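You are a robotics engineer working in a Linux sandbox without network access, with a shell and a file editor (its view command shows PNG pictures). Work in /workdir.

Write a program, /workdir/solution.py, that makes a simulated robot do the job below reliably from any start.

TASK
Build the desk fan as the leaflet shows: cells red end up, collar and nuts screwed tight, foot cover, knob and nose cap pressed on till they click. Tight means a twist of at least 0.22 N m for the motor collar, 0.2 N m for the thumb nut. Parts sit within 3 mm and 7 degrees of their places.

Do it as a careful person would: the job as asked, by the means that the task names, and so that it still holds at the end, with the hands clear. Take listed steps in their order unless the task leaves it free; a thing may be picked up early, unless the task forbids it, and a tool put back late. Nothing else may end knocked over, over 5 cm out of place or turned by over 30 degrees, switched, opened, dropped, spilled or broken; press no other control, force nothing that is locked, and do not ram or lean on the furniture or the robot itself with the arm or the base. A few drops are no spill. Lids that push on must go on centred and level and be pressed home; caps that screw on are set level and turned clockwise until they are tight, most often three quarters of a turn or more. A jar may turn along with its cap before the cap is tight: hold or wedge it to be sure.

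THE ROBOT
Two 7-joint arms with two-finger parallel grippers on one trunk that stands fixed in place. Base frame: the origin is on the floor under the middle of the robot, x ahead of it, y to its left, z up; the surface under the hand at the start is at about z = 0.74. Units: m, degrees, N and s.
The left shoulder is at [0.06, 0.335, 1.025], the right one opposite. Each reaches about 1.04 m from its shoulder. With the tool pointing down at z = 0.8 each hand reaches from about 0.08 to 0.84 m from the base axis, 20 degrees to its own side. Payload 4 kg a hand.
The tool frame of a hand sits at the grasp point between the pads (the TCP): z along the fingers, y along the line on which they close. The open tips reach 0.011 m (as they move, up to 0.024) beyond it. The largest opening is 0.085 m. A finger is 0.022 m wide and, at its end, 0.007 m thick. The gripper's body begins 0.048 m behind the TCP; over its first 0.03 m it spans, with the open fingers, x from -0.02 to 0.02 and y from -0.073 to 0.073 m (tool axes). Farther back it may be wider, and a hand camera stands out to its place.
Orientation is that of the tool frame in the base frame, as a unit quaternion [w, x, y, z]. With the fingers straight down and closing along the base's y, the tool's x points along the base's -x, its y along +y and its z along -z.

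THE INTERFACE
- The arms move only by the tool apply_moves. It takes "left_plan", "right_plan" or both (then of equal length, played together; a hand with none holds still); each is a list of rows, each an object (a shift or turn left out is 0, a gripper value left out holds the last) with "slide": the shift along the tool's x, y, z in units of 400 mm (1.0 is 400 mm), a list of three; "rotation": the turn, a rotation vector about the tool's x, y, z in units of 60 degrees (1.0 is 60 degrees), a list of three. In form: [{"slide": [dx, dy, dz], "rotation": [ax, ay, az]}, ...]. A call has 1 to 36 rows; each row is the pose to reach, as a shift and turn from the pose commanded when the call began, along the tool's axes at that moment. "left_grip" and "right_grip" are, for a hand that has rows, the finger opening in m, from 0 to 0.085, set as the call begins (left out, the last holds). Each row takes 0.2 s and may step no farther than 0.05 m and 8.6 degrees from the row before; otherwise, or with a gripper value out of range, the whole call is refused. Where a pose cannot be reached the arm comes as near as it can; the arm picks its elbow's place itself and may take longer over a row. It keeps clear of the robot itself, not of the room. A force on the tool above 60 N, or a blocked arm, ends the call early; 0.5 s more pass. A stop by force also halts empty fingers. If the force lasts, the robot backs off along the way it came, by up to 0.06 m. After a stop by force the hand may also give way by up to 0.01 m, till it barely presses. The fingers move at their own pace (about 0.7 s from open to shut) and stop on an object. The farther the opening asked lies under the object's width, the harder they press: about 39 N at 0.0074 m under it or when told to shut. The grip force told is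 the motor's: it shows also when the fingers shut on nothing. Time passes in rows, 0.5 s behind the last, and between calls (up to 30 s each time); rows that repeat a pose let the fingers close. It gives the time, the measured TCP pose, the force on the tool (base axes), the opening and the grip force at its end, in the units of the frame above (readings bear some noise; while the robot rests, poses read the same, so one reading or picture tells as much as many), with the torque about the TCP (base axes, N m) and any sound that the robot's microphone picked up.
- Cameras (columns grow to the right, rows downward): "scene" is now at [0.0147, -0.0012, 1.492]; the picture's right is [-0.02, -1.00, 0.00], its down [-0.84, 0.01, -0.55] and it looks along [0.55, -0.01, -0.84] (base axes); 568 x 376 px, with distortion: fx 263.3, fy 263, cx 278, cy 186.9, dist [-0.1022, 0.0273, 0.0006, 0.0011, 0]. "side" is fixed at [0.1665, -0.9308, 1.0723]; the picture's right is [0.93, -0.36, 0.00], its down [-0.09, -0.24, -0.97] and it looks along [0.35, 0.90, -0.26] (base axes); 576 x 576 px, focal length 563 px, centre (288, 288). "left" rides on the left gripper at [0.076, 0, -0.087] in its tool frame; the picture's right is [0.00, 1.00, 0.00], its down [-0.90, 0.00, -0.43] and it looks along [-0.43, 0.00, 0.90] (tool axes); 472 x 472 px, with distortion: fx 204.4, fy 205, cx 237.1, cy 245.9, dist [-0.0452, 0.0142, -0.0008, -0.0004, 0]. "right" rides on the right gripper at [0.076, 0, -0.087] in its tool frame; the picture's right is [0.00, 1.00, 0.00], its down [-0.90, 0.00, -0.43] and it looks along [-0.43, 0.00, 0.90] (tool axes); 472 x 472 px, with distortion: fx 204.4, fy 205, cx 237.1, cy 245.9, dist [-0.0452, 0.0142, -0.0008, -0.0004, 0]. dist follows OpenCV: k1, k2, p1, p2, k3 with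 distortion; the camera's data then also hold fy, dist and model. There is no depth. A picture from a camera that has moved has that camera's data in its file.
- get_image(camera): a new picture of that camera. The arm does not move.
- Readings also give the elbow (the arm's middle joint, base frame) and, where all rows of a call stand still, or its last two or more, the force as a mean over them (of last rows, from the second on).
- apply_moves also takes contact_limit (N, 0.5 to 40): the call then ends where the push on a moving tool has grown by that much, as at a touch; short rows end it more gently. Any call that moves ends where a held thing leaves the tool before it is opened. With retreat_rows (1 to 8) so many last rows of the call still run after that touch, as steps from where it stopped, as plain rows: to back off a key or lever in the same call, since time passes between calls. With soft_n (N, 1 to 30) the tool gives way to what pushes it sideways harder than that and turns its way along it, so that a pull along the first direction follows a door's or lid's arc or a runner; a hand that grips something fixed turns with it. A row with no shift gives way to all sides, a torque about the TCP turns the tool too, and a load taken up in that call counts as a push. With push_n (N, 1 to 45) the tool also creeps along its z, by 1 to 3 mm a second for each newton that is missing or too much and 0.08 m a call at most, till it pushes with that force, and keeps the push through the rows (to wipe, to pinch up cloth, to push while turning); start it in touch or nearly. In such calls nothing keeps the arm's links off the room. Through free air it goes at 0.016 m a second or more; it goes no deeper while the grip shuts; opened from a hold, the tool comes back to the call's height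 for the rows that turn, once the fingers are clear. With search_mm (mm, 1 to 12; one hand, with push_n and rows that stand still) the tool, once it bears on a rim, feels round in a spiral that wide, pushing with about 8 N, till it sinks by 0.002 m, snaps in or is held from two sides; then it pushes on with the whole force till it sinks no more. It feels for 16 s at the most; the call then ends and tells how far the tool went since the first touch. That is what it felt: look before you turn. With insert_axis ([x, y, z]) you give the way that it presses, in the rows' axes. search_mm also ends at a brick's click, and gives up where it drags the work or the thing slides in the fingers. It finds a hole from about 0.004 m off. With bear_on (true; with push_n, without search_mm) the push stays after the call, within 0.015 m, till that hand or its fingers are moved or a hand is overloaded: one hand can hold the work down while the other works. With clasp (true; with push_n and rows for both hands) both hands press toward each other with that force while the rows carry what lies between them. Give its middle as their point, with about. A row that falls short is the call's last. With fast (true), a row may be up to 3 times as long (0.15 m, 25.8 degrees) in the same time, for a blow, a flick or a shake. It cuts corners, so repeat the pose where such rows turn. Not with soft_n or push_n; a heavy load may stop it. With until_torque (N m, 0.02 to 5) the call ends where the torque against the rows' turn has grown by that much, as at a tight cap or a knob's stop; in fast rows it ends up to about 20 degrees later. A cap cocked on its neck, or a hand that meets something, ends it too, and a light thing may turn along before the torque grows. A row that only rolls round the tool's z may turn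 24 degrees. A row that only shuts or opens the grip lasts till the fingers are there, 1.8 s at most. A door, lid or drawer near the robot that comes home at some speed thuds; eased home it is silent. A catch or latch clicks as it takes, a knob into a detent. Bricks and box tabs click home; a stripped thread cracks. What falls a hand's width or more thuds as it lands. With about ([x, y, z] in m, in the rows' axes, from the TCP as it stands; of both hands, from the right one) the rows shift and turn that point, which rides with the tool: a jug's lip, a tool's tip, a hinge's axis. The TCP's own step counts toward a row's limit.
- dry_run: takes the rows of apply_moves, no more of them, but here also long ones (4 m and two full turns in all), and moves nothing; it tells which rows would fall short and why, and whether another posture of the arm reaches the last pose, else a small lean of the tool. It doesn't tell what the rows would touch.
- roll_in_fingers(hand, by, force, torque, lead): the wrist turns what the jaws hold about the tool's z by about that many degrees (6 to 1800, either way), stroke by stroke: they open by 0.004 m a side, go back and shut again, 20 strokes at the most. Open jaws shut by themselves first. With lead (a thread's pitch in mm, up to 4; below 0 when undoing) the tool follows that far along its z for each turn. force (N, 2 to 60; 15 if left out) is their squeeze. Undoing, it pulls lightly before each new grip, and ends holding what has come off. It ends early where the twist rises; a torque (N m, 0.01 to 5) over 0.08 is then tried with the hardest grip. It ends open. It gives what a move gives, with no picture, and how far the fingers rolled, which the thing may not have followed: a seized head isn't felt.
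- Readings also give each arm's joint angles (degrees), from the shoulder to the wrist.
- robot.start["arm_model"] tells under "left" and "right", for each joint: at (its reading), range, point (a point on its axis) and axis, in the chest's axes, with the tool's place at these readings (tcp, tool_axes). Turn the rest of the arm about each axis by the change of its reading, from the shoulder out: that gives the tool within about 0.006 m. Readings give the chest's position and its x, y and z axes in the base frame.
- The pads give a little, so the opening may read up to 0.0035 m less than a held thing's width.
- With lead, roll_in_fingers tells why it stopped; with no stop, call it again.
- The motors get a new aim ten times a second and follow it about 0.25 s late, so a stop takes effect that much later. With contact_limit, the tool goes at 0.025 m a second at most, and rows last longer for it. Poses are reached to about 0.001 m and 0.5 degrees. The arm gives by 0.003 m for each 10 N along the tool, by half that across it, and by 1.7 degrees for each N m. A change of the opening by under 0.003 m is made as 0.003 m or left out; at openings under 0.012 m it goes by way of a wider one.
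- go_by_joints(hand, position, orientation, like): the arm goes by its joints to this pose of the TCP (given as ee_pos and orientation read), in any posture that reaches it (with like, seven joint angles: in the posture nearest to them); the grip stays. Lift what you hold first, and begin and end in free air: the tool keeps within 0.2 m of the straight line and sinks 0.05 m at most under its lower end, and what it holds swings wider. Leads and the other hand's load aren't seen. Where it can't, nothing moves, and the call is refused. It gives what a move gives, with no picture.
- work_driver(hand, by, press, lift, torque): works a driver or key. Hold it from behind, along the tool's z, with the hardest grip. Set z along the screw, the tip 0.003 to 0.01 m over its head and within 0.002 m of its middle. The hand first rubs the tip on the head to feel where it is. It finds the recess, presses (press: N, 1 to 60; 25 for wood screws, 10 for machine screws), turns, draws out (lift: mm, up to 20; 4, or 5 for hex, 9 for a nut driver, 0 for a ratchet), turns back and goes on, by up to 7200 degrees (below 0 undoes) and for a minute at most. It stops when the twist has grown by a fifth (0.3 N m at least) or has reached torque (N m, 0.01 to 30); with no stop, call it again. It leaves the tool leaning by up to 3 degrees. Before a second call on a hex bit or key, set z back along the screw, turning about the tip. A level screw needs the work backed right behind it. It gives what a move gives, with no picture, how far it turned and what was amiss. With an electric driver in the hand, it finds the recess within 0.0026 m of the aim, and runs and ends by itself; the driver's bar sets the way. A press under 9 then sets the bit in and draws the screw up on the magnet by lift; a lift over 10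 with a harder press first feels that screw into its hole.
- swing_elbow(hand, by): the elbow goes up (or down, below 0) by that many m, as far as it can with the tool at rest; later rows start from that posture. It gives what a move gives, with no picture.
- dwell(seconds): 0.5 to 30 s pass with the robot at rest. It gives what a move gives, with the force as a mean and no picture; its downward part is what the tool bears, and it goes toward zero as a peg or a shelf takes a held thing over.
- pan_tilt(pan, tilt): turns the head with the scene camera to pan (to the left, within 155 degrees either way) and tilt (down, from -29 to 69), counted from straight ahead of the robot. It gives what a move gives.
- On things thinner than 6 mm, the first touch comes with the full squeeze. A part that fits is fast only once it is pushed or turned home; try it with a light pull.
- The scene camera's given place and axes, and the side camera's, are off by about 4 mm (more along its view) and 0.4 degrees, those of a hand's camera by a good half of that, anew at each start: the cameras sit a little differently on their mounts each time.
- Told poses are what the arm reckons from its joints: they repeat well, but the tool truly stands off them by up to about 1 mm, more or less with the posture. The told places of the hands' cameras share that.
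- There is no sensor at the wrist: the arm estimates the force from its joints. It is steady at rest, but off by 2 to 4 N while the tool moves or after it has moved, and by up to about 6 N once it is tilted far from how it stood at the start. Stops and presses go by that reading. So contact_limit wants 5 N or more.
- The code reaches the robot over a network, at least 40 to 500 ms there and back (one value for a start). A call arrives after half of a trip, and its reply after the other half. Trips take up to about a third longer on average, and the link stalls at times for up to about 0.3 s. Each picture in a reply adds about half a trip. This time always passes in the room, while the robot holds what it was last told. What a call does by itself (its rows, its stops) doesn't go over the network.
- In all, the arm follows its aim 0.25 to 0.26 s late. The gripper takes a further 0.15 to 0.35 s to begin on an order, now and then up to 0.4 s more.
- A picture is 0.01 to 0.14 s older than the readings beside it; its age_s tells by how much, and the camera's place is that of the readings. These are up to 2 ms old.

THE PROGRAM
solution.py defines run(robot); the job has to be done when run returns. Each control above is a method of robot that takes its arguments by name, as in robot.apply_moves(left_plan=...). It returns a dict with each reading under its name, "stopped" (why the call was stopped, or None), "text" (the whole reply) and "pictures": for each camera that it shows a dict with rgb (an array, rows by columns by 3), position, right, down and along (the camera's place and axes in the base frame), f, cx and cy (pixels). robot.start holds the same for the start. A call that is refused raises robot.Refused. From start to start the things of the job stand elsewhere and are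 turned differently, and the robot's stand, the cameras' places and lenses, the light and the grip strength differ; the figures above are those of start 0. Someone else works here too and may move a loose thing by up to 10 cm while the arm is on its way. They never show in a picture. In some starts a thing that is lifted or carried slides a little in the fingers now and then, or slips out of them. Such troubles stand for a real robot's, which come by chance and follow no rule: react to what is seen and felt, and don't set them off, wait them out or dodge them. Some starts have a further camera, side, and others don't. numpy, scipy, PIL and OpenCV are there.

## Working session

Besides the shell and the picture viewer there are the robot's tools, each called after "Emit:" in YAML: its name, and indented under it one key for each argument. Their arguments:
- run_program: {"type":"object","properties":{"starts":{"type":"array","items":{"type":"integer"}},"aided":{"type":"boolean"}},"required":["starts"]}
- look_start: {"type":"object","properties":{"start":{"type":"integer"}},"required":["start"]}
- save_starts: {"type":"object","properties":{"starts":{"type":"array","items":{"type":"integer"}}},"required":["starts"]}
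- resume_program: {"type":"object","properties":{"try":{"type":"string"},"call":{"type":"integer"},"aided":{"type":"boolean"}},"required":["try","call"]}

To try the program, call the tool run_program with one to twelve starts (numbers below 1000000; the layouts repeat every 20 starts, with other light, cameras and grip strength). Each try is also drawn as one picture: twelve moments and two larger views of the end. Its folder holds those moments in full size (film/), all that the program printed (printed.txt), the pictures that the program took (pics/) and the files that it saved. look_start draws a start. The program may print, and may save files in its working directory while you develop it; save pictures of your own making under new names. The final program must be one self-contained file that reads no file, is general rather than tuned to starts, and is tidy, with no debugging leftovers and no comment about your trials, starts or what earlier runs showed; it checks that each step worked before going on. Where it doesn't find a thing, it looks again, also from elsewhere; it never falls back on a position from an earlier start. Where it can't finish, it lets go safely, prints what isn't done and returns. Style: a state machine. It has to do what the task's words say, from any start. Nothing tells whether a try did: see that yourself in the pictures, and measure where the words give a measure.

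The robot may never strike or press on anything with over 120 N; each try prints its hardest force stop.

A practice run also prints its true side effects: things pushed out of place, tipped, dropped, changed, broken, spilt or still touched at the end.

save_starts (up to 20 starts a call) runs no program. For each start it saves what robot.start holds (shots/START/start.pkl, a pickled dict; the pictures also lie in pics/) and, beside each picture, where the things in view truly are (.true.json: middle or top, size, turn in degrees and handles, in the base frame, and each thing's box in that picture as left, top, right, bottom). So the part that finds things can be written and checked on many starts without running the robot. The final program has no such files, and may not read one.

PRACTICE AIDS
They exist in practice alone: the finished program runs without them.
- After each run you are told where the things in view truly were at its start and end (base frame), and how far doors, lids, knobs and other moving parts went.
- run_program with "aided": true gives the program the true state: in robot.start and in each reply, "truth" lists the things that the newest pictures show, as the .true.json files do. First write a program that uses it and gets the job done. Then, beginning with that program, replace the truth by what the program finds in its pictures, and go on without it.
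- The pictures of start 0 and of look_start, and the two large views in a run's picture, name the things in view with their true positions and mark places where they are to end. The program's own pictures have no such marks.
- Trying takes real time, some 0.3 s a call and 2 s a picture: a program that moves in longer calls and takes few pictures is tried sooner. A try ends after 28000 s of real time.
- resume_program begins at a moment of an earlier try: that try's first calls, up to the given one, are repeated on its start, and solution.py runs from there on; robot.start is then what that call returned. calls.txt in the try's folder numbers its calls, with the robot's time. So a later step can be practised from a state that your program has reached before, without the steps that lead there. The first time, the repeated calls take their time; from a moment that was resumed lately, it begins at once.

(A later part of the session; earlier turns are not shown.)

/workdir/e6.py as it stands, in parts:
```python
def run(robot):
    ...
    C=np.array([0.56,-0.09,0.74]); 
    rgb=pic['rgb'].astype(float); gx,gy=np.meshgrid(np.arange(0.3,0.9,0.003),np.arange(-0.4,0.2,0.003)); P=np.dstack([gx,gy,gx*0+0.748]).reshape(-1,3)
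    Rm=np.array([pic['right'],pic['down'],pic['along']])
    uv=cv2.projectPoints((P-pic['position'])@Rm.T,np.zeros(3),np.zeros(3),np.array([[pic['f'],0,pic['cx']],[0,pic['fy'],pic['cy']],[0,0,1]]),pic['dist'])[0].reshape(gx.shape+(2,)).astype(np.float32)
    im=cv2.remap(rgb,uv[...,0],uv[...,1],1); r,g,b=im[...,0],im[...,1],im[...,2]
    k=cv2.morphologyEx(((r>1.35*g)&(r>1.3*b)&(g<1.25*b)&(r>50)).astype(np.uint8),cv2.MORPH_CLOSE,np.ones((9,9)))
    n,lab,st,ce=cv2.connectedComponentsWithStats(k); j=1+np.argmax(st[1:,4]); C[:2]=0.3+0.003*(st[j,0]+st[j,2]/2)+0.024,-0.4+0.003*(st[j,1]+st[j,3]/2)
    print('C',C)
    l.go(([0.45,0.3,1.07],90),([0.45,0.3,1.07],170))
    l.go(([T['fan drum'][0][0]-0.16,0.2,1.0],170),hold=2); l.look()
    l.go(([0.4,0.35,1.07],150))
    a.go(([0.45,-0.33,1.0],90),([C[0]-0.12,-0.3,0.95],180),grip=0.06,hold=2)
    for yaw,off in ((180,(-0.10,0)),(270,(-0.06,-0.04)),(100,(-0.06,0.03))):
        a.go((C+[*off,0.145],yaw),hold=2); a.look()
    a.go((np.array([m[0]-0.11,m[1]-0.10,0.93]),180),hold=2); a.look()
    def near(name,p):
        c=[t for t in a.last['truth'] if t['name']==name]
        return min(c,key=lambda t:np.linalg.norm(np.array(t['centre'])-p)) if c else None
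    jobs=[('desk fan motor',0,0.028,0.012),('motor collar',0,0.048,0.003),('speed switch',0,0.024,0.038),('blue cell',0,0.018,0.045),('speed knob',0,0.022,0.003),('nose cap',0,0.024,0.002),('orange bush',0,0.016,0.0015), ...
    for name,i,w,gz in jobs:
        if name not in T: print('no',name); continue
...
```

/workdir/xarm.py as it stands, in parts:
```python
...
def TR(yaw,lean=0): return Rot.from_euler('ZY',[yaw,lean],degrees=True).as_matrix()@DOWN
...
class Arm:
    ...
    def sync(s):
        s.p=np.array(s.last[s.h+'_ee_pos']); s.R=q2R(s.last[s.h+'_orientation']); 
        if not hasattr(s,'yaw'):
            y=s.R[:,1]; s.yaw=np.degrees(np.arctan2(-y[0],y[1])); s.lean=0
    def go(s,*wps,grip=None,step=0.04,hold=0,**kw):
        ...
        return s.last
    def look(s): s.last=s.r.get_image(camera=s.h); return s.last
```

View /workdir/v/b.png

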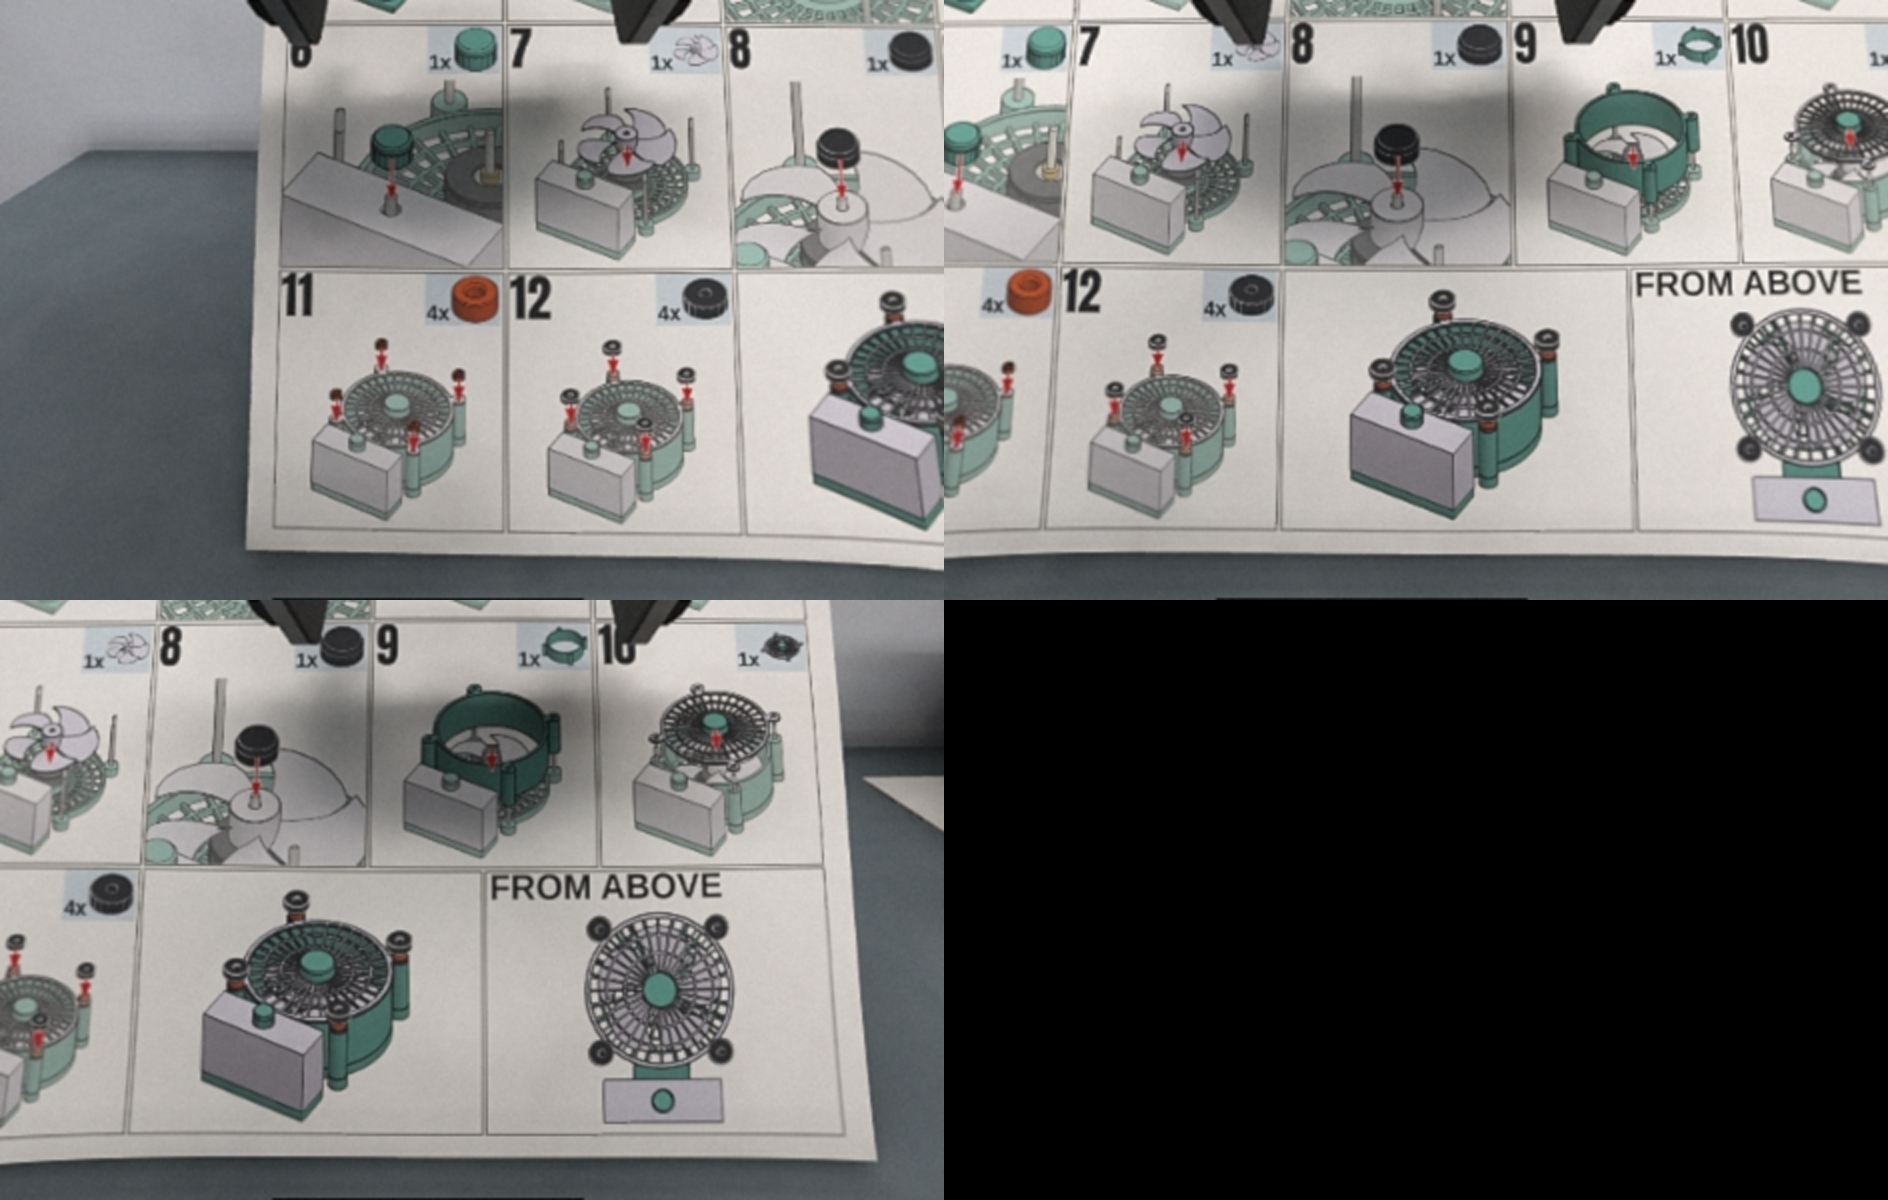

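View /workdir/v/a.png

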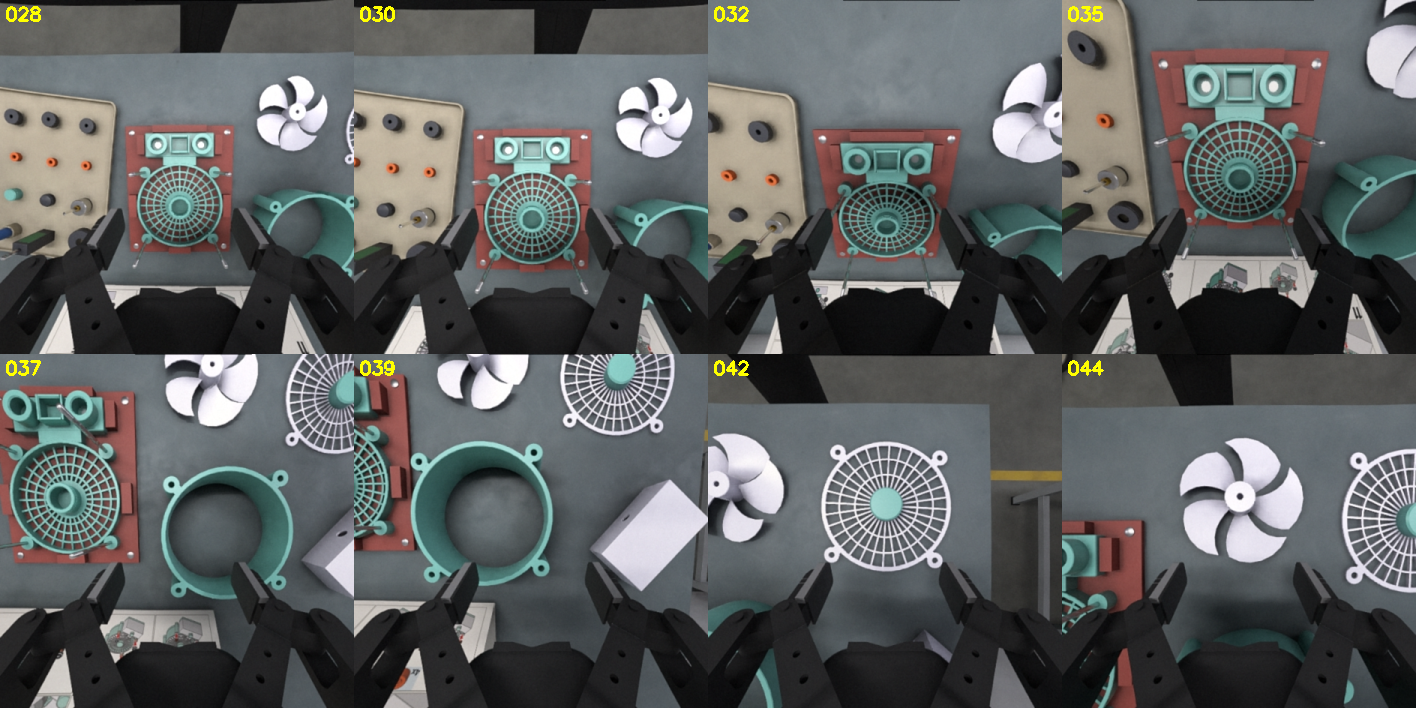

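```bash
cd /workdir; python - <<'E'
s=open('xarm.py').read()
s=s.replace("def look(s): s.last=s.r.get_image(camera=s.h); return s.last","""def look(s): s.last={**s.last,**s.r.get_image(camera=s.h)}; return s.last
    def joints(s,p,yaw,like):
        q=Rot.from_matrix(TR(yaw)).as_quat()
        s.last=s.r.go_by_joints(hand=s.h,position=list(map(float,p)),orientation=[q[3],*q[:3]],like=like); s.p=np.array(p,float); s.yaw=yaw; s.lean=0; s.R=TR(yaw)
        print('joints',s.h,s.last['time_s'],s.last[s.h+'_ee_pos'],s.last[s.h+'_orientation'],s.last[s.h+'_joint angles'])""")
s=s.replace("""        if not hasattr(s,'yaw'):
            y=s.R[:,1]; s.yaw=np.degrees(np.arctan2(-y[0],y[1])); s.lean=0""","""        y=s.R[:,1]; w=np.degrees(np.arctan2(-y[0],y[1])); s.yaw=w+360*round((getattr(s,'yaw',0)-w)/360); s.lean=0""")
open('xarm.py','w').write(s)
s=open('e6.py').read()
s=s.replace("""    l.go(([0.45,0.3,1.07],90),([0.45,0.3,1.07],170))
""","""    l.joints([0.45,0.3,1.07],170,[0,20,0,80,0,80,0])
""").replace("""    a.go(([0.45,-0.33,1.0],90),([C[0]-0.12,-0.3,0.95],180),grip=0.06,hold=2)
""","""    a.joints([0.45,-0.33,1.0],180,[0,20,0,80,0,80,0])
    a.go(([C[0]-0.12,-0.3,0.95],180),grip=0.06,hold=2)
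""")
open('e6.py','w').write(s)
E
cat xarm.py e6.py > solution.py
```

```text
(no output)
```

Emit:
run_program:
  starts: [1,2,5,7,8,9]
  aided: true

```text
start 1: the program ran to its end; ended at 204 s after 136 calls; force stops 0; side effects: none; picture: runs/008_start1/film.png
truly, at the start (base frame, m): desk fan motor middle [0.574, -0.31, 0.772], turned -93.0 degrees; blue cell middle [0.64, -0.446, 0.776], turned -86.0 degrees; blue cell middle [0.639, -0.514, 0.776], turned -94.0 degrees; speed switch middle [0.642, -0.38, 0.784], turned -92.0 degrees; white fan rotor middle [0.444, 0.117, 0.75], turned -114.0 degrees; fan drum middle [0.624, 0.117, 0.768], turned -97.0 degrees; front guard middle [0.517, 0.305, 0.747], turned 3.0 degrees; orange bush middle [0.501, -0.309, 0.748], turned -89.0 degrees; orange bush middle [0.502, -0.373, 0.748], turned -87.0 degrees; orange bush middle [0.5, -0.441, 0.748], turned -92.0 degrees; orange bush middle [0.496, -0.511, 0.748], turned -92.0 degrees; motor collar middle [0.643, -0.308, 0.751], turned -92.0 degrees; foot cover middle [0.77, 0.33, 0.76], turned -146.0 degrees; speed knob middle [0.57, -0.442, 0.751], turned -97.0 degrees; nose cap middle [0.573, -0.379, 0.75], turned -86.0 degrees; thumb nut middle [0.433, -0.308, 0.75], turned -86.0 degrees
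truly, at the end (base frame, m): desk fan motor middle [0.574, -0.31, 0.772], turned -94.0 degrees; blue cell middle [0.653, -0.446, 0.786], turned -70.0 degrees; blue cell middle [0.639, -0.514, 0.776], turned -94.0 degrees; speed switch middle [0.642, -0.38, 0.784], turned -90.0 degrees; white fan rotor middle [0.444, 0.117, 0.75], turned -114.0 degrees; fan drum middle [0.624, 0.117, 0.768], turned -97.0 degrees; front guard middle [0.517, 0.305, 0.747], turned 3.0 degrees; orange bush middle [0.501, -0.309, 0.748], turned -88.0 degrees; orange bush middle [0.549, -0.29, 0.748], turned -95.0 degrees; orange bush middle [0.5, -0.441, 0.748], turned -92.0 degrees; orange bush middle [0.496, -0.511, 0.748], turned -92.0 degrees; motor collar middle [0.643, -0.308, 0.751], turned -93.0 degrees; foot cover middle [0.77, 0.33, 0.76], turned -146.0 degrees; speed knob middle [0.57, -0.441, 0.751], turned -98.0 degrees; nose cap middle [0.572, -0.379, 0.75], turned -82.0 degrees; thumb nut middle [0.434, -0.308, 0.75], turned -85.0 degrees
89.2, 1.1, 79.4, 4.8]
joints right 19.6 [0.4496, -0.3296, 1.0003] [0.001, 1.0, 0.001, 0.0] [-12.9, 14.8, -16.3, 98.8, 4.6, 67.1, -4.6]
desk fan motor grip t=46 w 0.0281 35.9 (array([-0.3,  0.1, -7.6]), 0, -93.0)
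desk fan motor over t=49 w 0.0281 35.8 (array([-0.1, -0.1, -7.4]), 0, -93.0)
desk fan motor back t=52 w 0.0281 35.1 (array([ 0.3,  0.9, -7.9]), 0, -93.0)
motor collar grip t=63 w 0.0481 35.6 (array([  0.3,   0.2, -16.1]), 0, -93.0)
motor collar over t=66 w 0.0481 35.7 (array([  0.5,  -0.4, -16.3]), 0, -93.0)
motor collar back t=70 w 0.0481 35.5 (array([  0.1,   0. , -16.2]), 0, -93.0)
speed switch grip t=81 w 0.0241 35.7 (array([  0.1,   0.2, -21.3]), 1, -90.0)
speed switch over t=84 w 0.0241 35.7 (array([  0.4,  -0.5, -21.4]), 0, -90.0)
speed switch back t=88 w 0.0241 36.1 (array([  0.2,   0.7, -21.3]), 0, -90.0)
blue cell grip t=99 w 0.0181 35.8 (array([ -0.3,   0.2, -35.8]), 0, -86.0)
   ! right [ 0.559 -0.087  0.923] [  72.2 -322.     0.5] stopped in row 5 (right hand): the held thing left the tool; the commanded pose is now the measured one None [-23.0, 45.6, -31.5, 67.2, 22.9, 73.0, -7.1]
blue cell over t=101 w 0.0 28.4 (array([  21.8,  -37.5, -137.4]), 27, -70.0)
blue cell back t=103 w 0.0 28.8 (array([ 13.4,  -0.2, -56.8]), 27, -70.0)
speed knob grip t=113 w 0.0215 36.0 (array([  0.2,   0.5, -19.8]), 0, -97.0)
speed knob over t=117 w 0.0215 36.0 (array([ -0.6,   0.3, -19.9]), 0, -97.0)
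speed knob back t=120 w 0.0215 35.7 (array([  0.2,   0.6, -19.3]), 0, -97.0)
nose cap grip t=131 w 0.0241 35.8 (array([ -0.4,   0.8, -19.2]), 0, -86.0)
nose cap over t=135 w 0.0237 36.0 (array([ -0.7,  -0.5, -19.2]), 0, -82.0)
nose cap back t=139 w 0.0237 36.1 (array([ -0.7,  -0.1, -19.2]), 0, -82.0)
orange bush grip t=150 w 0.0159 35.7 (array([  0.1,   0. , -21.4]), 0, -89.0)
orange bush over t=153 w 0.0159 35.8 (array([  0.6,  -0.3, -21.5]), 0, -89.0)
orange bush back t=156 w 0.0159 36.0 (array([ -0.5,  -0.2, -22. ]), 0, -89.0)
orange bush MOVED at near look [ 0.502 -0.373  0.748] [0.501, -0.309, 0.748]
orange bush grip t=173 w 0.0159 36.1 (array([  0.3,   0.3, -22.2]), 0, -88.0)
orange bush over t=176 w 0.0159 36.4 (array([  0.5,   0.3, -22.2]), 0, -88.0)
orange bush back t=179 w 0.0159 36.0 (array([ -0.2,   0.2, -21.9]), 0, -88.0)
thumb nut grip t=191 w 0.0248 35.5 (array([  0.2,   0.2, -20.5]), 0, -86.0)
thumb nut over t=194 w 0.0248 36.0 (array([ -0.1,  -0.6, -19.7]), 0, -86.0)
thumb nut back t=198 w 0.0248 35.6 (array([  0.4,   0.1, -20.1]), 0, -86.0)

start 2: the program ran to its end; ended at 174 s after 131 calls; force stops 1, the hardest at 60 N; side effects: none; picture: runs/008_start2/film.png
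truly, at the start (base frame, m): desk fan motor middle [0.501, -0.26, 0.772], turned -98.0 degrees; blue cell middle [0.557, -0.4, 0.776], turned -90.0 degrees; blue cell middle [0.55, -0.468, 0.776], turned -98.0 degrees; speed switch middle [0.564, -0.335, 0.784], turned -96.0 degrees; white fan rotor middle [0.402, 0.105, 0.75], turned -101.0 degrees; fan drum middle [0.58, 0.087, 0.768], turned -87.0 degrees; front guard middle [0.403, 0.295, 0.747], turned -84.0 degrees; orange bush middle [0.428, -0.254, 0.748], turned -93.0 degrees; orange bush middle [0.425, -0.317, 0.748], turned -92.0 degrees; orange bush middle [0.418, -0.385, 0.748], turned -96.0 degrees; orange bush middle [0.408, -0.455, 0.748], turned -96.0 degrees; motor collar middle [0.57, -0.263, 0.751], turned -97.0 degrees; foot cover middle [0.563, 0.272, 0.76], turned -93.0 degrees; speed knob middle [0.487, -0.392, 0.751], turned -101.0 degrees; nose cap middle [0.495, -0.329, 0.75], turned -90.0 degrees; thumb nut middle [0.361, -0.248, 0.75], turned -90.0 degrees
truly, at the end (base frame, m): desk fan motor middle [0.501, -0.262, 0.772], turned -104.0 degrees; blue cell middle [0.557, -0.4, 0.776], turned -90.0 degrees; blue cell middle [0.55, -0.468, 0.776], turned -98.0 degrees; speed switch middle [0.565, -0.336, 0.784], turned -94.0 degrees; white fan rotor middle [0.402, 0.105, 0.75], turned -101.0 degrees; fan drum middle [0.58, 0.087, 0.768], turned -87.0 degrees; front guard middle [0.403, 0.295, 0.747], turned -84.0 degrees; orange bush middle [0.428, -0.255, 0.748], turned -94.0 degrees; orange bush middle [0.425, -0.317, 0.748], turned -92.0 degrees; orange bush middle [0.418, -0.385, 0.748], turned -96.0 degrees; orange bush middle [0.408, -0.455, 0.748], turned -96.0 degrees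; motor collar middle [0.57, -0.263, 0.751], turned -97.0 degrees; foot cover middle [0.563, 0.272, 0.76], turned -93.0 degrees; speed knob middle [0.487, -0.393, 0.751], turned -102.0 degrees; nose cap middle [0.495, -0.329, 0.75], turned -90.0 degrees; thumb nut middle [0.465, -0.078, 0.756], turned -140.0 degrees
[  1.1,  -3.1, -51.7]), 0, -105.0)
   ! right [ 0.57  -0.263  0.768] [ 1.5 -0.6  4.9] None None [-9.5, 50.6, -29.0, 90.6, 31.4, 47.2, -32.7]
motor collar grip t=54 w 0.0476 40.1 (array([ -1.5,  -0.4, -21.9]), 0, -97.0)
   ! right [ 0.46  -0.085  0.878] [-2.  -0.8 -4. ] None None [8.3, 37.2, -35.6, 96.3, 24.8, 54.4, -53.1]
motor collar over t=56 w 0.0476 39.7 (array([ -2. ,  -0.2, -21. ]), 1, -97.0)
motor collar back t=59 w 0.0476 39.5 (array([ -1.4,  -0.5, -20.9]), 0, -97.0)
   ! right [ 0.57  -0.263  0.768] [1.2 0.4 4.3] None None [-10.2, 50.8, -30.2, 90.9, 32.5, 47.1, -33.5]
speed switch grip t=70 w 0.0239 40.3 (array([ -0.1,  -0.3, -18. ]), 0, -94.0)
speed switch over t=73 w 0.0239 40.6 (array([  0.3,  -0.5, -17.8]), 0, -94.0)
   ! right [ 0.564 -0.335  0.836] [-0.1 -0.3 -4.2] None None [-20.3, 44.6, -32.9, 90.7, 28.3, 53.5, -26.2]
speed switch back t=76 w 0.0239 40.7 (array([  0.1,  -0.7, -17.5]), 0, -94.0)
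blue cell grip t=85 w 0.0181 40.9 (array([ -0.1,   0. , -36.5]), 0, -90.0)
blue cell over t=89 w 0.0181 40.4 (array([  0. ,  -0.6, -37.2]), 0, -90.0)
blue cell back t=92 w 0.0181 40.6 (array([ -0.9,  -0.2, -37.3]), 0, -90.0)
speed knob grip t=102 w 0.0216 40.8 (array([  0.2,   0.2, -20.1]), 0, -102.0)
speed knob over t=105 w 0.0216 40.4 (array([ -0.6,  -0.5, -19.3]), 0, -102.0)
speed knob back t=108 w 0.0216 41.0 (array([  0. ,   0.2, -19.4]), 0, -102.0)
nose cap grip t=118 w 0.0239 40.5 (array([ -0.1,  -0.1, -20.1]), 0, -90.0)
nose cap over t=121 w 0.0239 41.5 (array([ -0.1,  -0.7, -19.1]), 0, -90.0)
nose cap back t=124 w 0.0239 40.7 (array([ -0.7,  -0.8, -19.5]), 0, -90.0)
orange bush grip t=134 w 0.016 40.5 (array([ -0.1,  -1. , -21.9]), 0, -93.0)
orange bush over t=136 w 0.016 40.9 (array([  0.4,  -0.8, -22.3]), 0, -93.0)
orange bush back t=139 w 0.016 40.8 (array([  0.5,  -0.7, -22.1]), 0, -93.0)
orange bush grip t=149 w 0.016 40.6 (array([ -0.2,  -0.4, -21.7]), 0, -92.0)
orange bush over t=152 w 0.016 40.6 (array([ -0.6,   0.1, -22.4]), 0, -92.0)
orange bush back t=154 w 0.016 40.6 (array([ -0.3,  -0.5, -21.9]), 0, -92.0)
thumb nut grip t=165 w 0.0248 40.7 (array([  0.2,  -1. , -20. ]), 1, -90.0)
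   ! right [ 0.46  -0.085  0.881] [0.1 0.3 0.4] stopped in row 10 (right hand): the held thing left the tool; the commanded pose is now the measured one thud [7.4, 37.5, -37.9, 95.2, 26.6, 56.6, -54.6]
thumb nut over t=167 w 0.0 32.6 (array([   4.9,    6.7, -125. ]), 0, -140.0)
thumb nut back t=170 w 0.0 32.9 (array([104.5, 170. , -44.8]), 0, -140.0)

start 5: the program ran to its end; ended at 222 s after 137 calls; force stops 0; side effects: none; picture: runs/008_start5/film.png
truly, at the start (base frame, m): desk fan motor middle [0.579, -0.246, 0.772], turned -84.0 degrees; blue cell middle [0.666, -0.369, 0.776], turned -76.0 degrees; blue cell middle [0.676, -0.436, 0.776], turned -85.0 degrees; speed switch middle [0.657, -0.304, 0.784], turned -83.0 degrees; white fan rotor middle [0.469, 0.157, 0.75], turned -107.0 degrees; fan drum middle [0.649, 0.169, 0.768], turned -87.0 degrees; front guard middle [0.503, 0.34, 0.747], turned -90.0 degrees; orange bush middle [0.506, -0.257, 0.748], turned -79.0 degrees; orange bush middle [0.518, -0.32, 0.748], turned -78.0 degrees; orange bush middle [0.527, -0.387, 0.748], turned -82.0 degrees; orange bush middle [0.535, -0.457, 0.748], turned -82.0 degrees; motor collar middle [0.646, -0.233, 0.751], turned -83.0 degrees; foot cover middle [0.662, 0.337, 0.76], turned -147.0 degrees; speed knob middle [0.596, -0.377, 0.751], turned -87.0 degrees; nose cap middle [0.589, -0.314, 0.75], turned -77.0 degrees; thumb nut middle [0.439, -0.267, 0.75], turned -76.0 degrees
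truly, at the end (base frame, m): desk fan motor middle [0.579, -0.246, 0.772], turned -83.0 degrees; blue cell middle [0.666, -0.369, 0.776], turned -77.0 degrees; blue cell middle [0.676, -0.436, 0.776], turned -85.0 degrees; speed switch middle [0.657, -0.304, 0.784], turned -83.0 degrees; white fan rotor middle [0.469, 0.157, 0.75], turned -107.0 degrees; fan drum middle [0.649, 0.169, 0.768], turned -87.0 degrees; front guard middle [0.503, 0.34, 0.747], turned -90.0 degrees; orange bush middle [0.506, -0.256, 0.748], turned -77.0 degrees; orange bush middle [0.518, -0.319, 0.748], turned -75.0 degrees; orange bush middle [0.527, -0.387, 0.748], turned -82.0 degrees; orange bush middle [0.535, -0.457, 0.748], turned -82.0 degrees; motor collar middle [0.645, -0.232, 0.751], turned -82.0 degrees; foot cover middle [0.662, 0.337, 0.76], turned -147.0 degrees; speed knob middle [0.596, -0.376, 0.751], turned -87.0 degrees; nose cap middle [0.555, -0.356, 0.75], turned -78.0 degrees; thumb nut middle [0.439, -0.266, 0.75], turned -75.0 degrees
 11.5, -6.2, 89.1, 1.2, 79.5, 4.7]
joints right 21.6 [0.4497, -0.3302, 0.9997] [-0.001, 1.0, 0.001, -0.001] [-15.8, 15.2, -19.7, 98.7, 5.4, 67.1, -5.3]
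desk fan motor grip t=49 w 0.0275 30.3 (array([ 0.1,  0.3, -7.4]), 0, -84.0)
desk fan motor over t=52 w 0.0275 30.5 (array([-0.3,  0.2, -7.2]), 0, -84.0)
desk fan motor back t=55 w 0.0275 30.9 (array([ 0.4,  0.1, -7.8]), 0, -84.0)
   ! right [ 0.646 -0.233  0.768] [0.9 0.6 4.1] None None [0.5, 56.2, -18.5, 71.9, 19.7, 54.7, -22.8]
motor collar grip t=67 w 0.0475 30.0 (array([ -1.4,   0.2, -19.5]), 0, -82.0)
motor collar over t=70 w 0.0475 29.9 (array([ -2.4,   0.6, -20.2]), 1, -82.0)
   ! right [ 0.646 -0.233  0.798] [-1.1 -1.6 -4.3] None None [-0.5, 54.4, -19.0, 71.3, 17.6, 57.2, -20.5]
motor collar back t=74 w 0.0475 30.0 (array([ -1.9,   0.6, -19.7]), 1, -82.0)
speed switch grip t=86 w 0.024 30.5 (array([  0.7,   0.6, -21.9]), 1, -83.0)
speed switch over t=90 w 0.024 31.1 (array([  0.3,  -0.1, -21.5]), 1, -83.0)
speed switch back t=94 w 0.024 31.0 (array([  0.9,   0.7, -21.5]), 1, -83.0)
blue cell grip t=105 w 0.018 31.2 (array([  0.2,   0.2, -36.1]), 1, -76.0)
blue cell over t=109 w 0.018 30.9 (array([  0. ,  -0.3, -36.7]), 0, -76.0)
blue cell back t=113 w 0.018 30.8 (array([ -0.2,  -0.3, -36.1]), 1, -76.0)
speed knob grip t=125 w 0.022 30.8 (array([  0.2,   0.3, -19.7]), 0, -87.0)
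speed knob over t=129 w 0.022 30.6 (array([  0. ,   0.5, -19.2]), 0, -87.0)
speed knob back t=132 w 0.022 30.9 (array([ -0.3,   0.1, -19.1]), 0, -87.0)
nose cap MOVED at near look [ 0.589 -0.314  0.75 ] [0.555, -0.357, 0.75]
nose cap grip t=150 w 0.0235 31.4 (array([  0.1,  -0.2, -20.1]), 0, -78.0)
nose cap over t=154 w 0.0235 31.2 (array([ -0.6,   0.4, -20.2]), 0, -78.0)
nose cap back t=158 w 0.0235 30.9 (array([  0.3,  -0.1, -20.1]), 0, -78.0)
orange bush grip t=170 w 0.0156 30.8 (array([ -0.2,   0. , -21.8]), 0, -78.0)
orange bush over t=173 w 0.0156 31.0 (array([  0.2,  -0.5, -22. ]), 0, -78.0)
orange bush back t=177 w 0.0156 30.6 (array([  0.8,   0.2, -22. ]), 0, -78.0)
orange bush grip t=188 w 0.0156 30.7 (array([ -0.1,  -0.1, -21.7]), 0, -77.0)
orange bush over t=192 w 0.0156 30.4 (array([  0. ,  -0.3, -21.5]), 0, -77.0)
orange bush back t=196 w 0.0156 30.4 (array([ -0.5,   0.3, -21.8]), 0, -77.0)
thumb nut grip t=208 w 0.024 30.4 (array([  0.1,  -0.4, -20.6]), 0, -75.0)
thumb nut over t=212 w 0.024 30.4 (array([  0.5,  -0.2, -21.5]), 0, -75.0)
thumb nut back t=215 w 0.024 30.9 (array([  0. ,  -0.4, -22.1]), 0, -75.0)

start 7: the program ran to its end; ended at 194 s after 137 calls; force stops 0; side effects: none; picture: runs/008_start7/film.png
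truly, at the start (base frame, m): desk fan motor middle [0.687, -0.354, 0.772], turned -92.0 degrees; blue cell middle [0.755, -0.489, 0.776], turned -85.0 degrees; blue cell middle [0.756, -0.557, 0.776], turned -93.0 degrees; speed switch middle [0.757, -0.423, 0.784], turned -91.0 degrees; white fan rotor middle [0.519, 0.006, 0.75], turned -80.0 degrees; fan drum middle [0.686, 0.007, 0.768], turned -85.0 degrees; front guard middle [0.493, 0.191, 0.747], turned 108.0 degrees; orange bush middle [0.614, -0.355, 0.748], turned -88.0 degrees; orange bush middle [0.616, -0.419, 0.748], turned -86.0 degrees; orange bush middle [0.616, -0.486, 0.748], turned -91.0 degrees; orange bush middle [0.613, -0.557, 0.748], turned -91.0 degrees; motor collar middle [0.756, -0.351, 0.751], turned -91.0 degrees; foot cover middle [0.758, 0.249, 0.76], turned 12.0 degrees; speed knob middle [0.685, -0.487, 0.751], turned -96.0 degrees; nose cap middle [0.687, -0.424, 0.75], turned -85.0 degrees; thumb nut middle [0.546, -0.355, 0.75], turned -85.0 degrees
truly, at the end (base frame, m): desk fan motor middle [0.688, -0.355, 0.772], turned -93.0 degrees; blue cell middle [0.755, -0.489, 0.776], turned -83.0 degrees; blue cell middle [0.756, -0.557, 0.776], turned -93.0 degrees; speed switch middle [0.757, -0.424, 0.784], turned -92.0 degrees; white fan rotor middle [0.519, 0.006, 0.75], turned -80.0 degrees; fan drum middle [0.686, 0.007, 0.768], turned -85.0 degrees; front guard middle [0.493, 0.191, 0.747], turned 108.0 degrees; orange bush middle [0.585, -0.426, 0.748], turned -95.0 degrees; orange bush middle [0.616, -0.419, 0.748], turned -85.0 degrees; orange bush middle [0.616, -0.486, 0.748], turned -91.0 degrees; orange bush middle [0.613, -0.557, 0.748], turned -91.0 degrees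; motor collar middle [0.755, -0.352, 0.751], turned -92.0 degrees; foot cover middle [0.758, 0.249, 0.76], turned 12.0 degrees; speed knob middle [0.685, -0.488, 0.751], turned -98.0 degrees; nose cap middle [0.687, -0.425, 0.75], turned -85.0 degrees; thumb nut middle [0.547, -0.356, 0.75], turned -74.0 degrees
1.6 -1.2  6.4] None None [-4.7, 70.3, -11.1, 36.1, 11.3, 74.0, -2.1]
motor collar grip t=60 w 0.0479 36.6 (array([ -1.6,  -0.8, -22.4]), 0, -91.0)
   ! right [ 0.613 -0.184  0.878] [-0.9  0.6 -4.4] None None [7.3, 45.2, -13.8, 72.7, 10.4, 63.6, -21.8]
motor collar over t=64 w 0.0479 36.7 (array([ -2.1,  -0.6, -23.6]), 1, -91.0)
motor collar back t=66 w 0.0479 36.9 (array([ -2.4,  -0.7, -22.6]), 1, -92.0)
   ! right [ 0.756 -0.351  0.768] [0.5 0.  5.8] None None [-4.7, 70.2, -10.8, 36.3, 10.6, 73.9, -2.2]
   ! right [ 0.756 -0.351  0.774] [-0.7  0.2 -5.9] None None [-4.7, 70.9, -10.8, 35.8, 10.5, 74.2, -2.1]
speed switch grip t=78 w 0.024 36.2 (array([  0.4,  -1.2, -22.1]), 1, -92.0)
speed switch over t=81 w 0.024 37.2 (array([  0.4,  -0.6, -22.1]), 1, -92.0)
speed switch back t=84 w 0.024 36.4 (array([  0.2,  -0.9, -22.9]), 1, -92.0)
blue cell grip t=95 w 0.018 36.6 (array([ -1. ,  -0.9, -36.5]), 1, -84.0)
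   ! right [ 0.613 -0.184  0.923] [ 140.7 -304.1  -11.9] None None [-13.0, 73.8, -8.8, 2.3, 8.8, 103.5, 13.0]
blue cell over t=97 w 0.018 36.2 (array([ -0.7,  -0.9, -37. ]), 1, -84.0)
   ! right [ 0.755 -0.489  0.843] [-2.   0.9 72. ] None None [-13.0, 73.6, -8.8, 1.9, 8.8, 104.0, 13.0]
blue cell back t=98 w 0.018 37.4 (array([ -1. ,  -0.9, -36.9]), 1, -84.0)
speed knob grip t=110 w 0.0216 36.7 (array([  0.1,  -0.5, -18.9]), 0, -96.0)
speed knob over t=114 w 0.0216 36.6 (array([  0.6,  -1. , -18.6]), 0, -96.0)
speed knob back t=117 w 0.0216 36.6 (array([  0.2,  -1. , -18.4]), 0, -97.0)
nose cap grip t=128 w 0.024 37.3 (array([  0. ,  -1.1, -18.7]), 0, -85.0)
nose cap over t=131 w 0.024 37.0 (array([  0.1,  -1. , -18.9]), 0, -85.0)
nose cap back t=134 w 0.024 36.9 (array([ -0.1,  -0.6, -19.6]), 0, -85.0)
orange bush MOVED at near look [ 0.614 -0.355  0.748] [0.616, -0.419, 0.748]
orange bush grip t=150 w 0.016 36.1 (array([ -0.4,  -0.5, -21.2]), 0, -86.0)
orange bush over t=153 w 0.016 36.6 (array([  0.2,  -0.8, -21. ]), 0, -86.0)
orange bush back t=156 w 0.016 36.1 (array([  0. ,  -0.7, -20.7]), 0, -86.0)
orange bush grip t=166 w 0.016 37.0 (array([  0.1,  -0.7, -20.9]), 0, -86.0)
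orange bush over t=169 w 0.016 37.1 (array([  0.5,  -0.2, -21.4]), 0, -86.0)
orange bush back t=172 w 0.016 37.5 (array([  0.2,  -0.9, -21.1]), 0, -86.0)
thumb nut grip t=183 w 0.0248 37.6 (array([  1. ,  -0.6, -19.1]), 0, -85.0)
thumb nut over t=186 w 0.024 36.8 (array([  0.3,  -1.2, -19.6]), 0, -75.0)
thumb nut back t=188 w 0.024 36.8 (array([  0.2,  -0.5, -19.8]), 0, -75.0)

start 8: the program ran to its end; ended at 205 s after 139 calls; force stops 1, the hardest at 75 N; side effects: none; picture: runs/008_start8/film.png
truly, at the start (base frame, m): desk fan motor middle [0.612, -0.373, 0.772], turned -101.0 degrees; blue cell middle [0.659, -0.516, 0.776], turned -93.0 degrees; blue cell middle [0.649, -0.583, 0.776], turned -102.0 degrees; speed switch middle [0.67, -0.451, 0.784], turned -100.0 degrees; white fan rotor middle [0.484, 0.046, 0.75], turned 107.0 degrees; fan drum middle [0.662, 0.102, 0.768], turned -100.0 degrees; front guard middle [0.456, 0.26, 0.747], turned 16.0 degrees; orange bush middle [0.539, -0.363, 0.748], turned -96.0 degrees; orange bush middle [0.532, -0.426, 0.748], turned -95.0 degrees; orange bush middle [0.521, -0.493, 0.748], turned -99.0 degrees; orange bush middle [0.508, -0.562, 0.748], turned -99.0 degrees; motor collar middle [0.68, -0.38, 0.751], turned -100.0 degrees; foot cover middle [0.718, 0.262, 0.76], turned -10.0 degrees; speed knob middle [0.59, -0.504, 0.751], turned -104.0 degrees; nose cap middle [0.601, -0.441, 0.75], turned -94.0 degrees; thumb nut middle [0.472, -0.353, 0.75], turned -93.0 degrees
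truly, at the end (base frame, m): desk fan motor middle [0.612, -0.373, 0.772], turned -101.0 degrees; blue cell middle [0.659, -0.516, 0.776], turned -95.0 degrees; blue cell middle [0.649, -0.583, 0.776], turned -102.0 degrees; speed switch middle [0.684, -0.414, 0.784], turned -95.0 degrees; white fan rotor middle [0.484, 0.046, 0.75], turned 107.0 degrees; fan drum middle [0.662, 0.102, 0.768], turned -100.0 degrees; front guard middle [0.456, 0.26, 0.747], turned 16.0 degrees; orange bush middle [0.539, -0.363, 0.748], turned -97.0 degrees; orange bush middle [0.532, -0.425, 0.748], turned -96.0 degrees; orange bush middle [0.521, -0.493, 0.748], turned -99.0 degrees; orange bush middle [0.508, -0.562, 0.748], turned -99.0 degrees; motor collar middle [0.652, -0.391, 0.751], turned -93.0 degrees; foot cover middle [0.718, 0.262, 0.76], turned -10.0 degrees; speed knob middle [0.59, -0.503, 0.751], turned -104.0 degrees; nose cap middle [0.601, -0.44, 0.75], turned -94.0 degrees; thumb nut middle [0.473, -0.353, 0.75], turned -93.0 degrees
 -3.8]
   ! right [ 0.66  -0.403  0.768] [10.6 -2.6 25.3] stopped in row 1 (right hand): the force on the tool passed its limit at 75 N (the readings are from after the stop); the commanded pose is now the measured one None [-10.1, 53.8, -10.2, 70.4, 15.3, 54.0, -5.4]
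motor collar grip t=67 w 0.0732 0.7 (array([-10.6,   2.6, -42.3]), 0, -100.0)
   ! right [ 0.568 -0.138  0.878] [-2.9  0.   6.8] None None [10.8, 40.6, -15.7, 80.0, 9.7, 60.6, -27.8]
motor collar over t=71 w 0.0708 0.0 (array([  94.9, -265.5, -133.8]), 0, -100.0)
motor collar back t=74 w 0.0736 2.4 (array([ -5.7,  10.6, -49.2]), 0, -97.0)
   ! right [ 0.66  -0.403  0.768] [ 1.8 -3.1  9.1] None None [-13.7, 56.2, -13.1, 69.1, 13.1, 55.7, -1.5]
   ! right [ 0.62  -0.451  0.87 ] [-2.2  2.6 -9.2] None None [-19.1, 46.1, -13.7, 73.3, 11.3, 62.5, 3.8]
speed switch MOVED at far look [ 0.67  -0.451  0.784] [0.684, -0.415, 0.784]
speed switch grip t=87 w 0.024 40.9 (array([ -0.9,   0.3, -22.8]), 1, -95.0)
speed switch over t=90 w 0.024 40.7 (array([ -0.7,  -0.2, -22.6]), 1, -95.0)
speed switch back t=94 w 0.024 41.0 (array([ -0.5,   0.4, -22. ]), 1, -95.0)
blue cell grip t=104 w 0.018 40.7 (array([ -0.7,   0.6, -36.2]), 1, -93.0)
blue cell over t=108 w 0.018 41.0 (array([ -0.6,  -0.3, -36.2]), 1, -94.0)
blue cell back t=112 w 0.018 40.8 (array([ -0.4,   1. , -36. ]), 1, -94.0)
speed knob grip t=122 w 0.0216 40.4 (array([ -1. ,   1. , -20.1]), 0, -104.0)
speed knob over t=126 w 0.0216 40.4 (array([ -1.8,  -0.1, -19.7]), 0, -104.0)
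speed knob back t=130 w 0.0216 41.1 (array([ -1.6,   1.1, -19.8]), 0, -104.0)
nose cap grip t=140 w 0.024 40.9 (array([ -0.8,   0. , -19.8]), 0, -94.0)
nose cap over t=144 w 0.024 41.1 (array([ -0.6,  -0.3, -19.2]), 0, -94.0)
nose cap back t=147 w 0.024 40.9 (array([ -0.3,   0.5, -19.7]), 0, -94.0)
orange bush grip t=158 w 0.016 40.7 (array([ -0.6,   0.3, -22.1]), 0, -96.0)
orange bush over t=161 w 0.016 40.2 (array([ -0.3,   0.1, -22.2]), 0, -96.0)
orange bush back t=164 w 0.016 40.6 (array([  0. ,   0.1, -21.6]), 0, -97.0)
orange bush grip t=175 w 0.016 40.7 (array([ -0.6,   0.2, -21.6]), 0, -95.0)
orange bush over t=179 w 0.016 40.5 (array([ -0.7,  -0.4, -21.3]), 0, -95.0)
orange bush back t=182 w 0.016 40.4 (array([  0. ,   1. , -20.9]), 0, -95.0)
thumb nut grip t=193 w 0.0248 40.8 (array([ -0.2,   0.1, -20. ]), 0, -93.0)
thumb nut over t=196 w 0.0248 40.4 (array([ -0.3,   0.5, -20.3]), 0, -93.0)
thumb nut back t=199 w 0.0248 40.4 (array([ -0.3,   0.3, -20. ]), 0, -93.0)

start 9: the program ran to its end; ended at 188 s after 132 calls; force stops 0; side effects: none; picture: runs/008_start9/film.png
truly, at the start (base frame, m): desk fan motor middle [0.533, -0.402, 0.772], turned -81.0 degrees; blue cell middle [0.627, -0.521, 0.776], turned -73.0 degrees; blue cell middle [0.64, -0.588, 0.776], turned -82.0 degrees; speed switch middle [0.615, -0.456, 0.784], turned -80.0 degrees; white fan rotor middle [0.439, 0.015, 0.75], turned 11.0 degrees; fan drum middle [0.623, 0.013, 0.768], turned -86.0 degrees; front guard middle [0.514, 0.203, 0.747], turned 95.0 degrees; orange bush middle [0.462, -0.418, 0.748], turned -76.0 degrees; orange bush middle [0.477, -0.48, 0.748], turned -75.0 degrees; orange bush middle [0.489, -0.546, 0.748], turned -79.0 degrees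; orange bush middle [0.501, -0.616, 0.748], turned -79.0 degrees; motor collar middle [0.6, -0.386, 0.751], turned -80.0 degrees; foot cover middle [0.714, 0.179, 0.76], turned -48.0 degrees; speed knob middle [0.557, -0.533, 0.751], turned -84.0 degrees; nose cap middle [0.547, -0.47, 0.75], turned -74.0 degrees; thumb nut middle [0.395, -0.431, 0.75], turned -73.0 degrees
truly, at the end (base frame, m): desk fan motor middle [0.533, -0.402, 0.772], turned -80.0 degrees; blue cell middle [0.627, -0.521, 0.776], turned -74.0 degrees; blue cell middle [0.64, -0.587, 0.776], turned -82.0 degrees; speed switch middle [0.616, -0.456, 0.784], turned -76.0 degrees; white fan rotor middle [0.439, 0.015, 0.75], turned 11.0 degrees; fan drum middle [0.623, 0.013, 0.768], turned -86.0 degrees; front guard middle [0.514, 0.203, 0.747], turned 95.0 degrees; orange bush middle [0.513, -0.194, 0.754], turned -41.0 degrees; orange bush middle [0.476, -0.48, 0.748], turned -73.0 degrees; orange bush middle [0.489, -0.546, 0.748], turned -79.0 degrees; orange bush middle [0.501, -0.616, 0.748], turned -79.0 degrees; motor collar middle [0.599, -0.386, 0.751], turned -78.0 degrees; foot cover middle [0.714, 0.179, 0.76], turned -48.0 degrees; speed knob middle [0.557, -0.533, 0.751], turned -75.0 degrees; nose cap middle [0.546, -0.47, 0.75], turned -74.0 degrees; thumb nut middle [0.395, -0.431, 0.75], turned -70.0 degrees
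4.5, 33.8, 51.1, -19.7]
   ! right [ 0.6   -0.386  0.768] [ 2.  -1.   5.9] None None [-23.7, 53.9, -32.1, 84.0, 33.3, 51.5, -18.7]
motor collar grip t=59 w 0.0468 42.1 (array([ -2. ,   0. , -21.9]), 1, -78.0)
   ! right [ 0.514 -0.183  0.878] [-2.5 -0.3 -6. ] None None [-5.8, 39.0, -37.2, 94.3, 26.2, 56.1, -40.1]
motor collar over t=62 w 0.0468 41.4 (array([ -2.5,  -0.2, -22. ]), 2, -78.0)
motor collar back t=65 w 0.0468 41.5 (array([ -2.4,  -0.4, -22.5]), 1, -78.0)
   ! right [ 0.6   -0.386  0.768] [ 1.2 -0.7  5.1] None None [-23.6, 54.1, -32.3, 83.8, 33.7, 52.0, -19.1]
   ! right [ 0.601 -0.387  0.774] [-0.9  0.6 -4.9] None None [-23.9, 54.4, -32.3, 84.4, 33.7, 51.1, -18.9]
speed switch grip t=76 w 0.0239 42.9 (array([  1.1,   0.3, -20.9]), 0, -76.0)
speed switch over t=80 w 0.0239 42.5 (array([  0.9,   0.6, -21.3]), 0, -76.0)
speed switch back t=83 w 0.0239 42.5 (array([  0.9,   0.9, -21.4]), 0, -76.0)
blue cell grip t=92 w 0.0181 43.2 (array([ -0.7,   0.3, -35.3]), 1, -73.0)
blue cell over t=96 w 0.0181 42.5 (array([ -0.6,   0.1, -35.6]), 1, -73.0)
blue cell back t=100 w 0.0181 43.1 (array([ -0.9,   0.3, -36.3]), 1, -73.0)
speed knob grip t=110 w 0.0216 43.1 (array([  0.2,   0.3, -19.8]), 0, -84.0)
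speed knob over t=113 w 0.0216 42.4 (array([  0.6,  -0.8, -19.3]), 0, -80.0)
speed knob back t=117 w 0.0216 42.9 (array([  0.2,   0.3, -19.8]), 0, -75.0)
nose cap grip t=127 w 0.0237 42.5 (array([ -0.1,  -0.3, -19.9]), 0, -74.0)
nose cap over t=131 w 0.0228 42.4 (array([ -0.6,  -0.5, -18.8]), 0, -74.0)
nose cap back t=134 w 0.0228 42.9 (array([  0.1,   0.2, -19.2]), 0, -74.0)
orange bush grip t=145 w 0.0155 42.7 (array([  0. ,   0.5, -21.3]), 0, -75.0)
   ! right [ 0.514 -0.183  0.879] [ 0.3  0.5 -0.9] stopped in row 12 (right hand): the held thing left the tool; the commanded pose is now the measured one thud [-5.0, 38.6, -37.1, 93.3, 26.5, 57.4, -40.8]
orange bush over t=148 w 0.0 34.5 (array([  -1.3,  -12. , -124.6]), 0, -41.0)
orange bush back t=151 w 0.0 34.6 (array([ 15.3, -62. , -50.9]), 0, -75.0)
orange bush grip t=159 w 0.0153 42.6 (array([ -0.3,   0.2, -21.3]), 0, -74.0)
orange bush over t=163 w 0.0153 42.7 (array([ -0.7,   0.6, -20.9]), 0, -74.0)
orange bush back t=166 w 0.0153 42.8 (array([ -0.7,  -0.3, -21.3]), 0, -74.0)
thumb nut grip t=176 w 0.0237 43.3 (array([ -0.3,  -0.3, -19.1]), 0, -73.0)
thumb nut over t=180 w 0.0237 42.5 (array([  0. ,  -0.3, -19.3]), 0, -72.0)
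thumb nut back t=183 w 0.0237 43.1 (array([  0.3,  -0.4, -19.1]), 0, -72.0)
```

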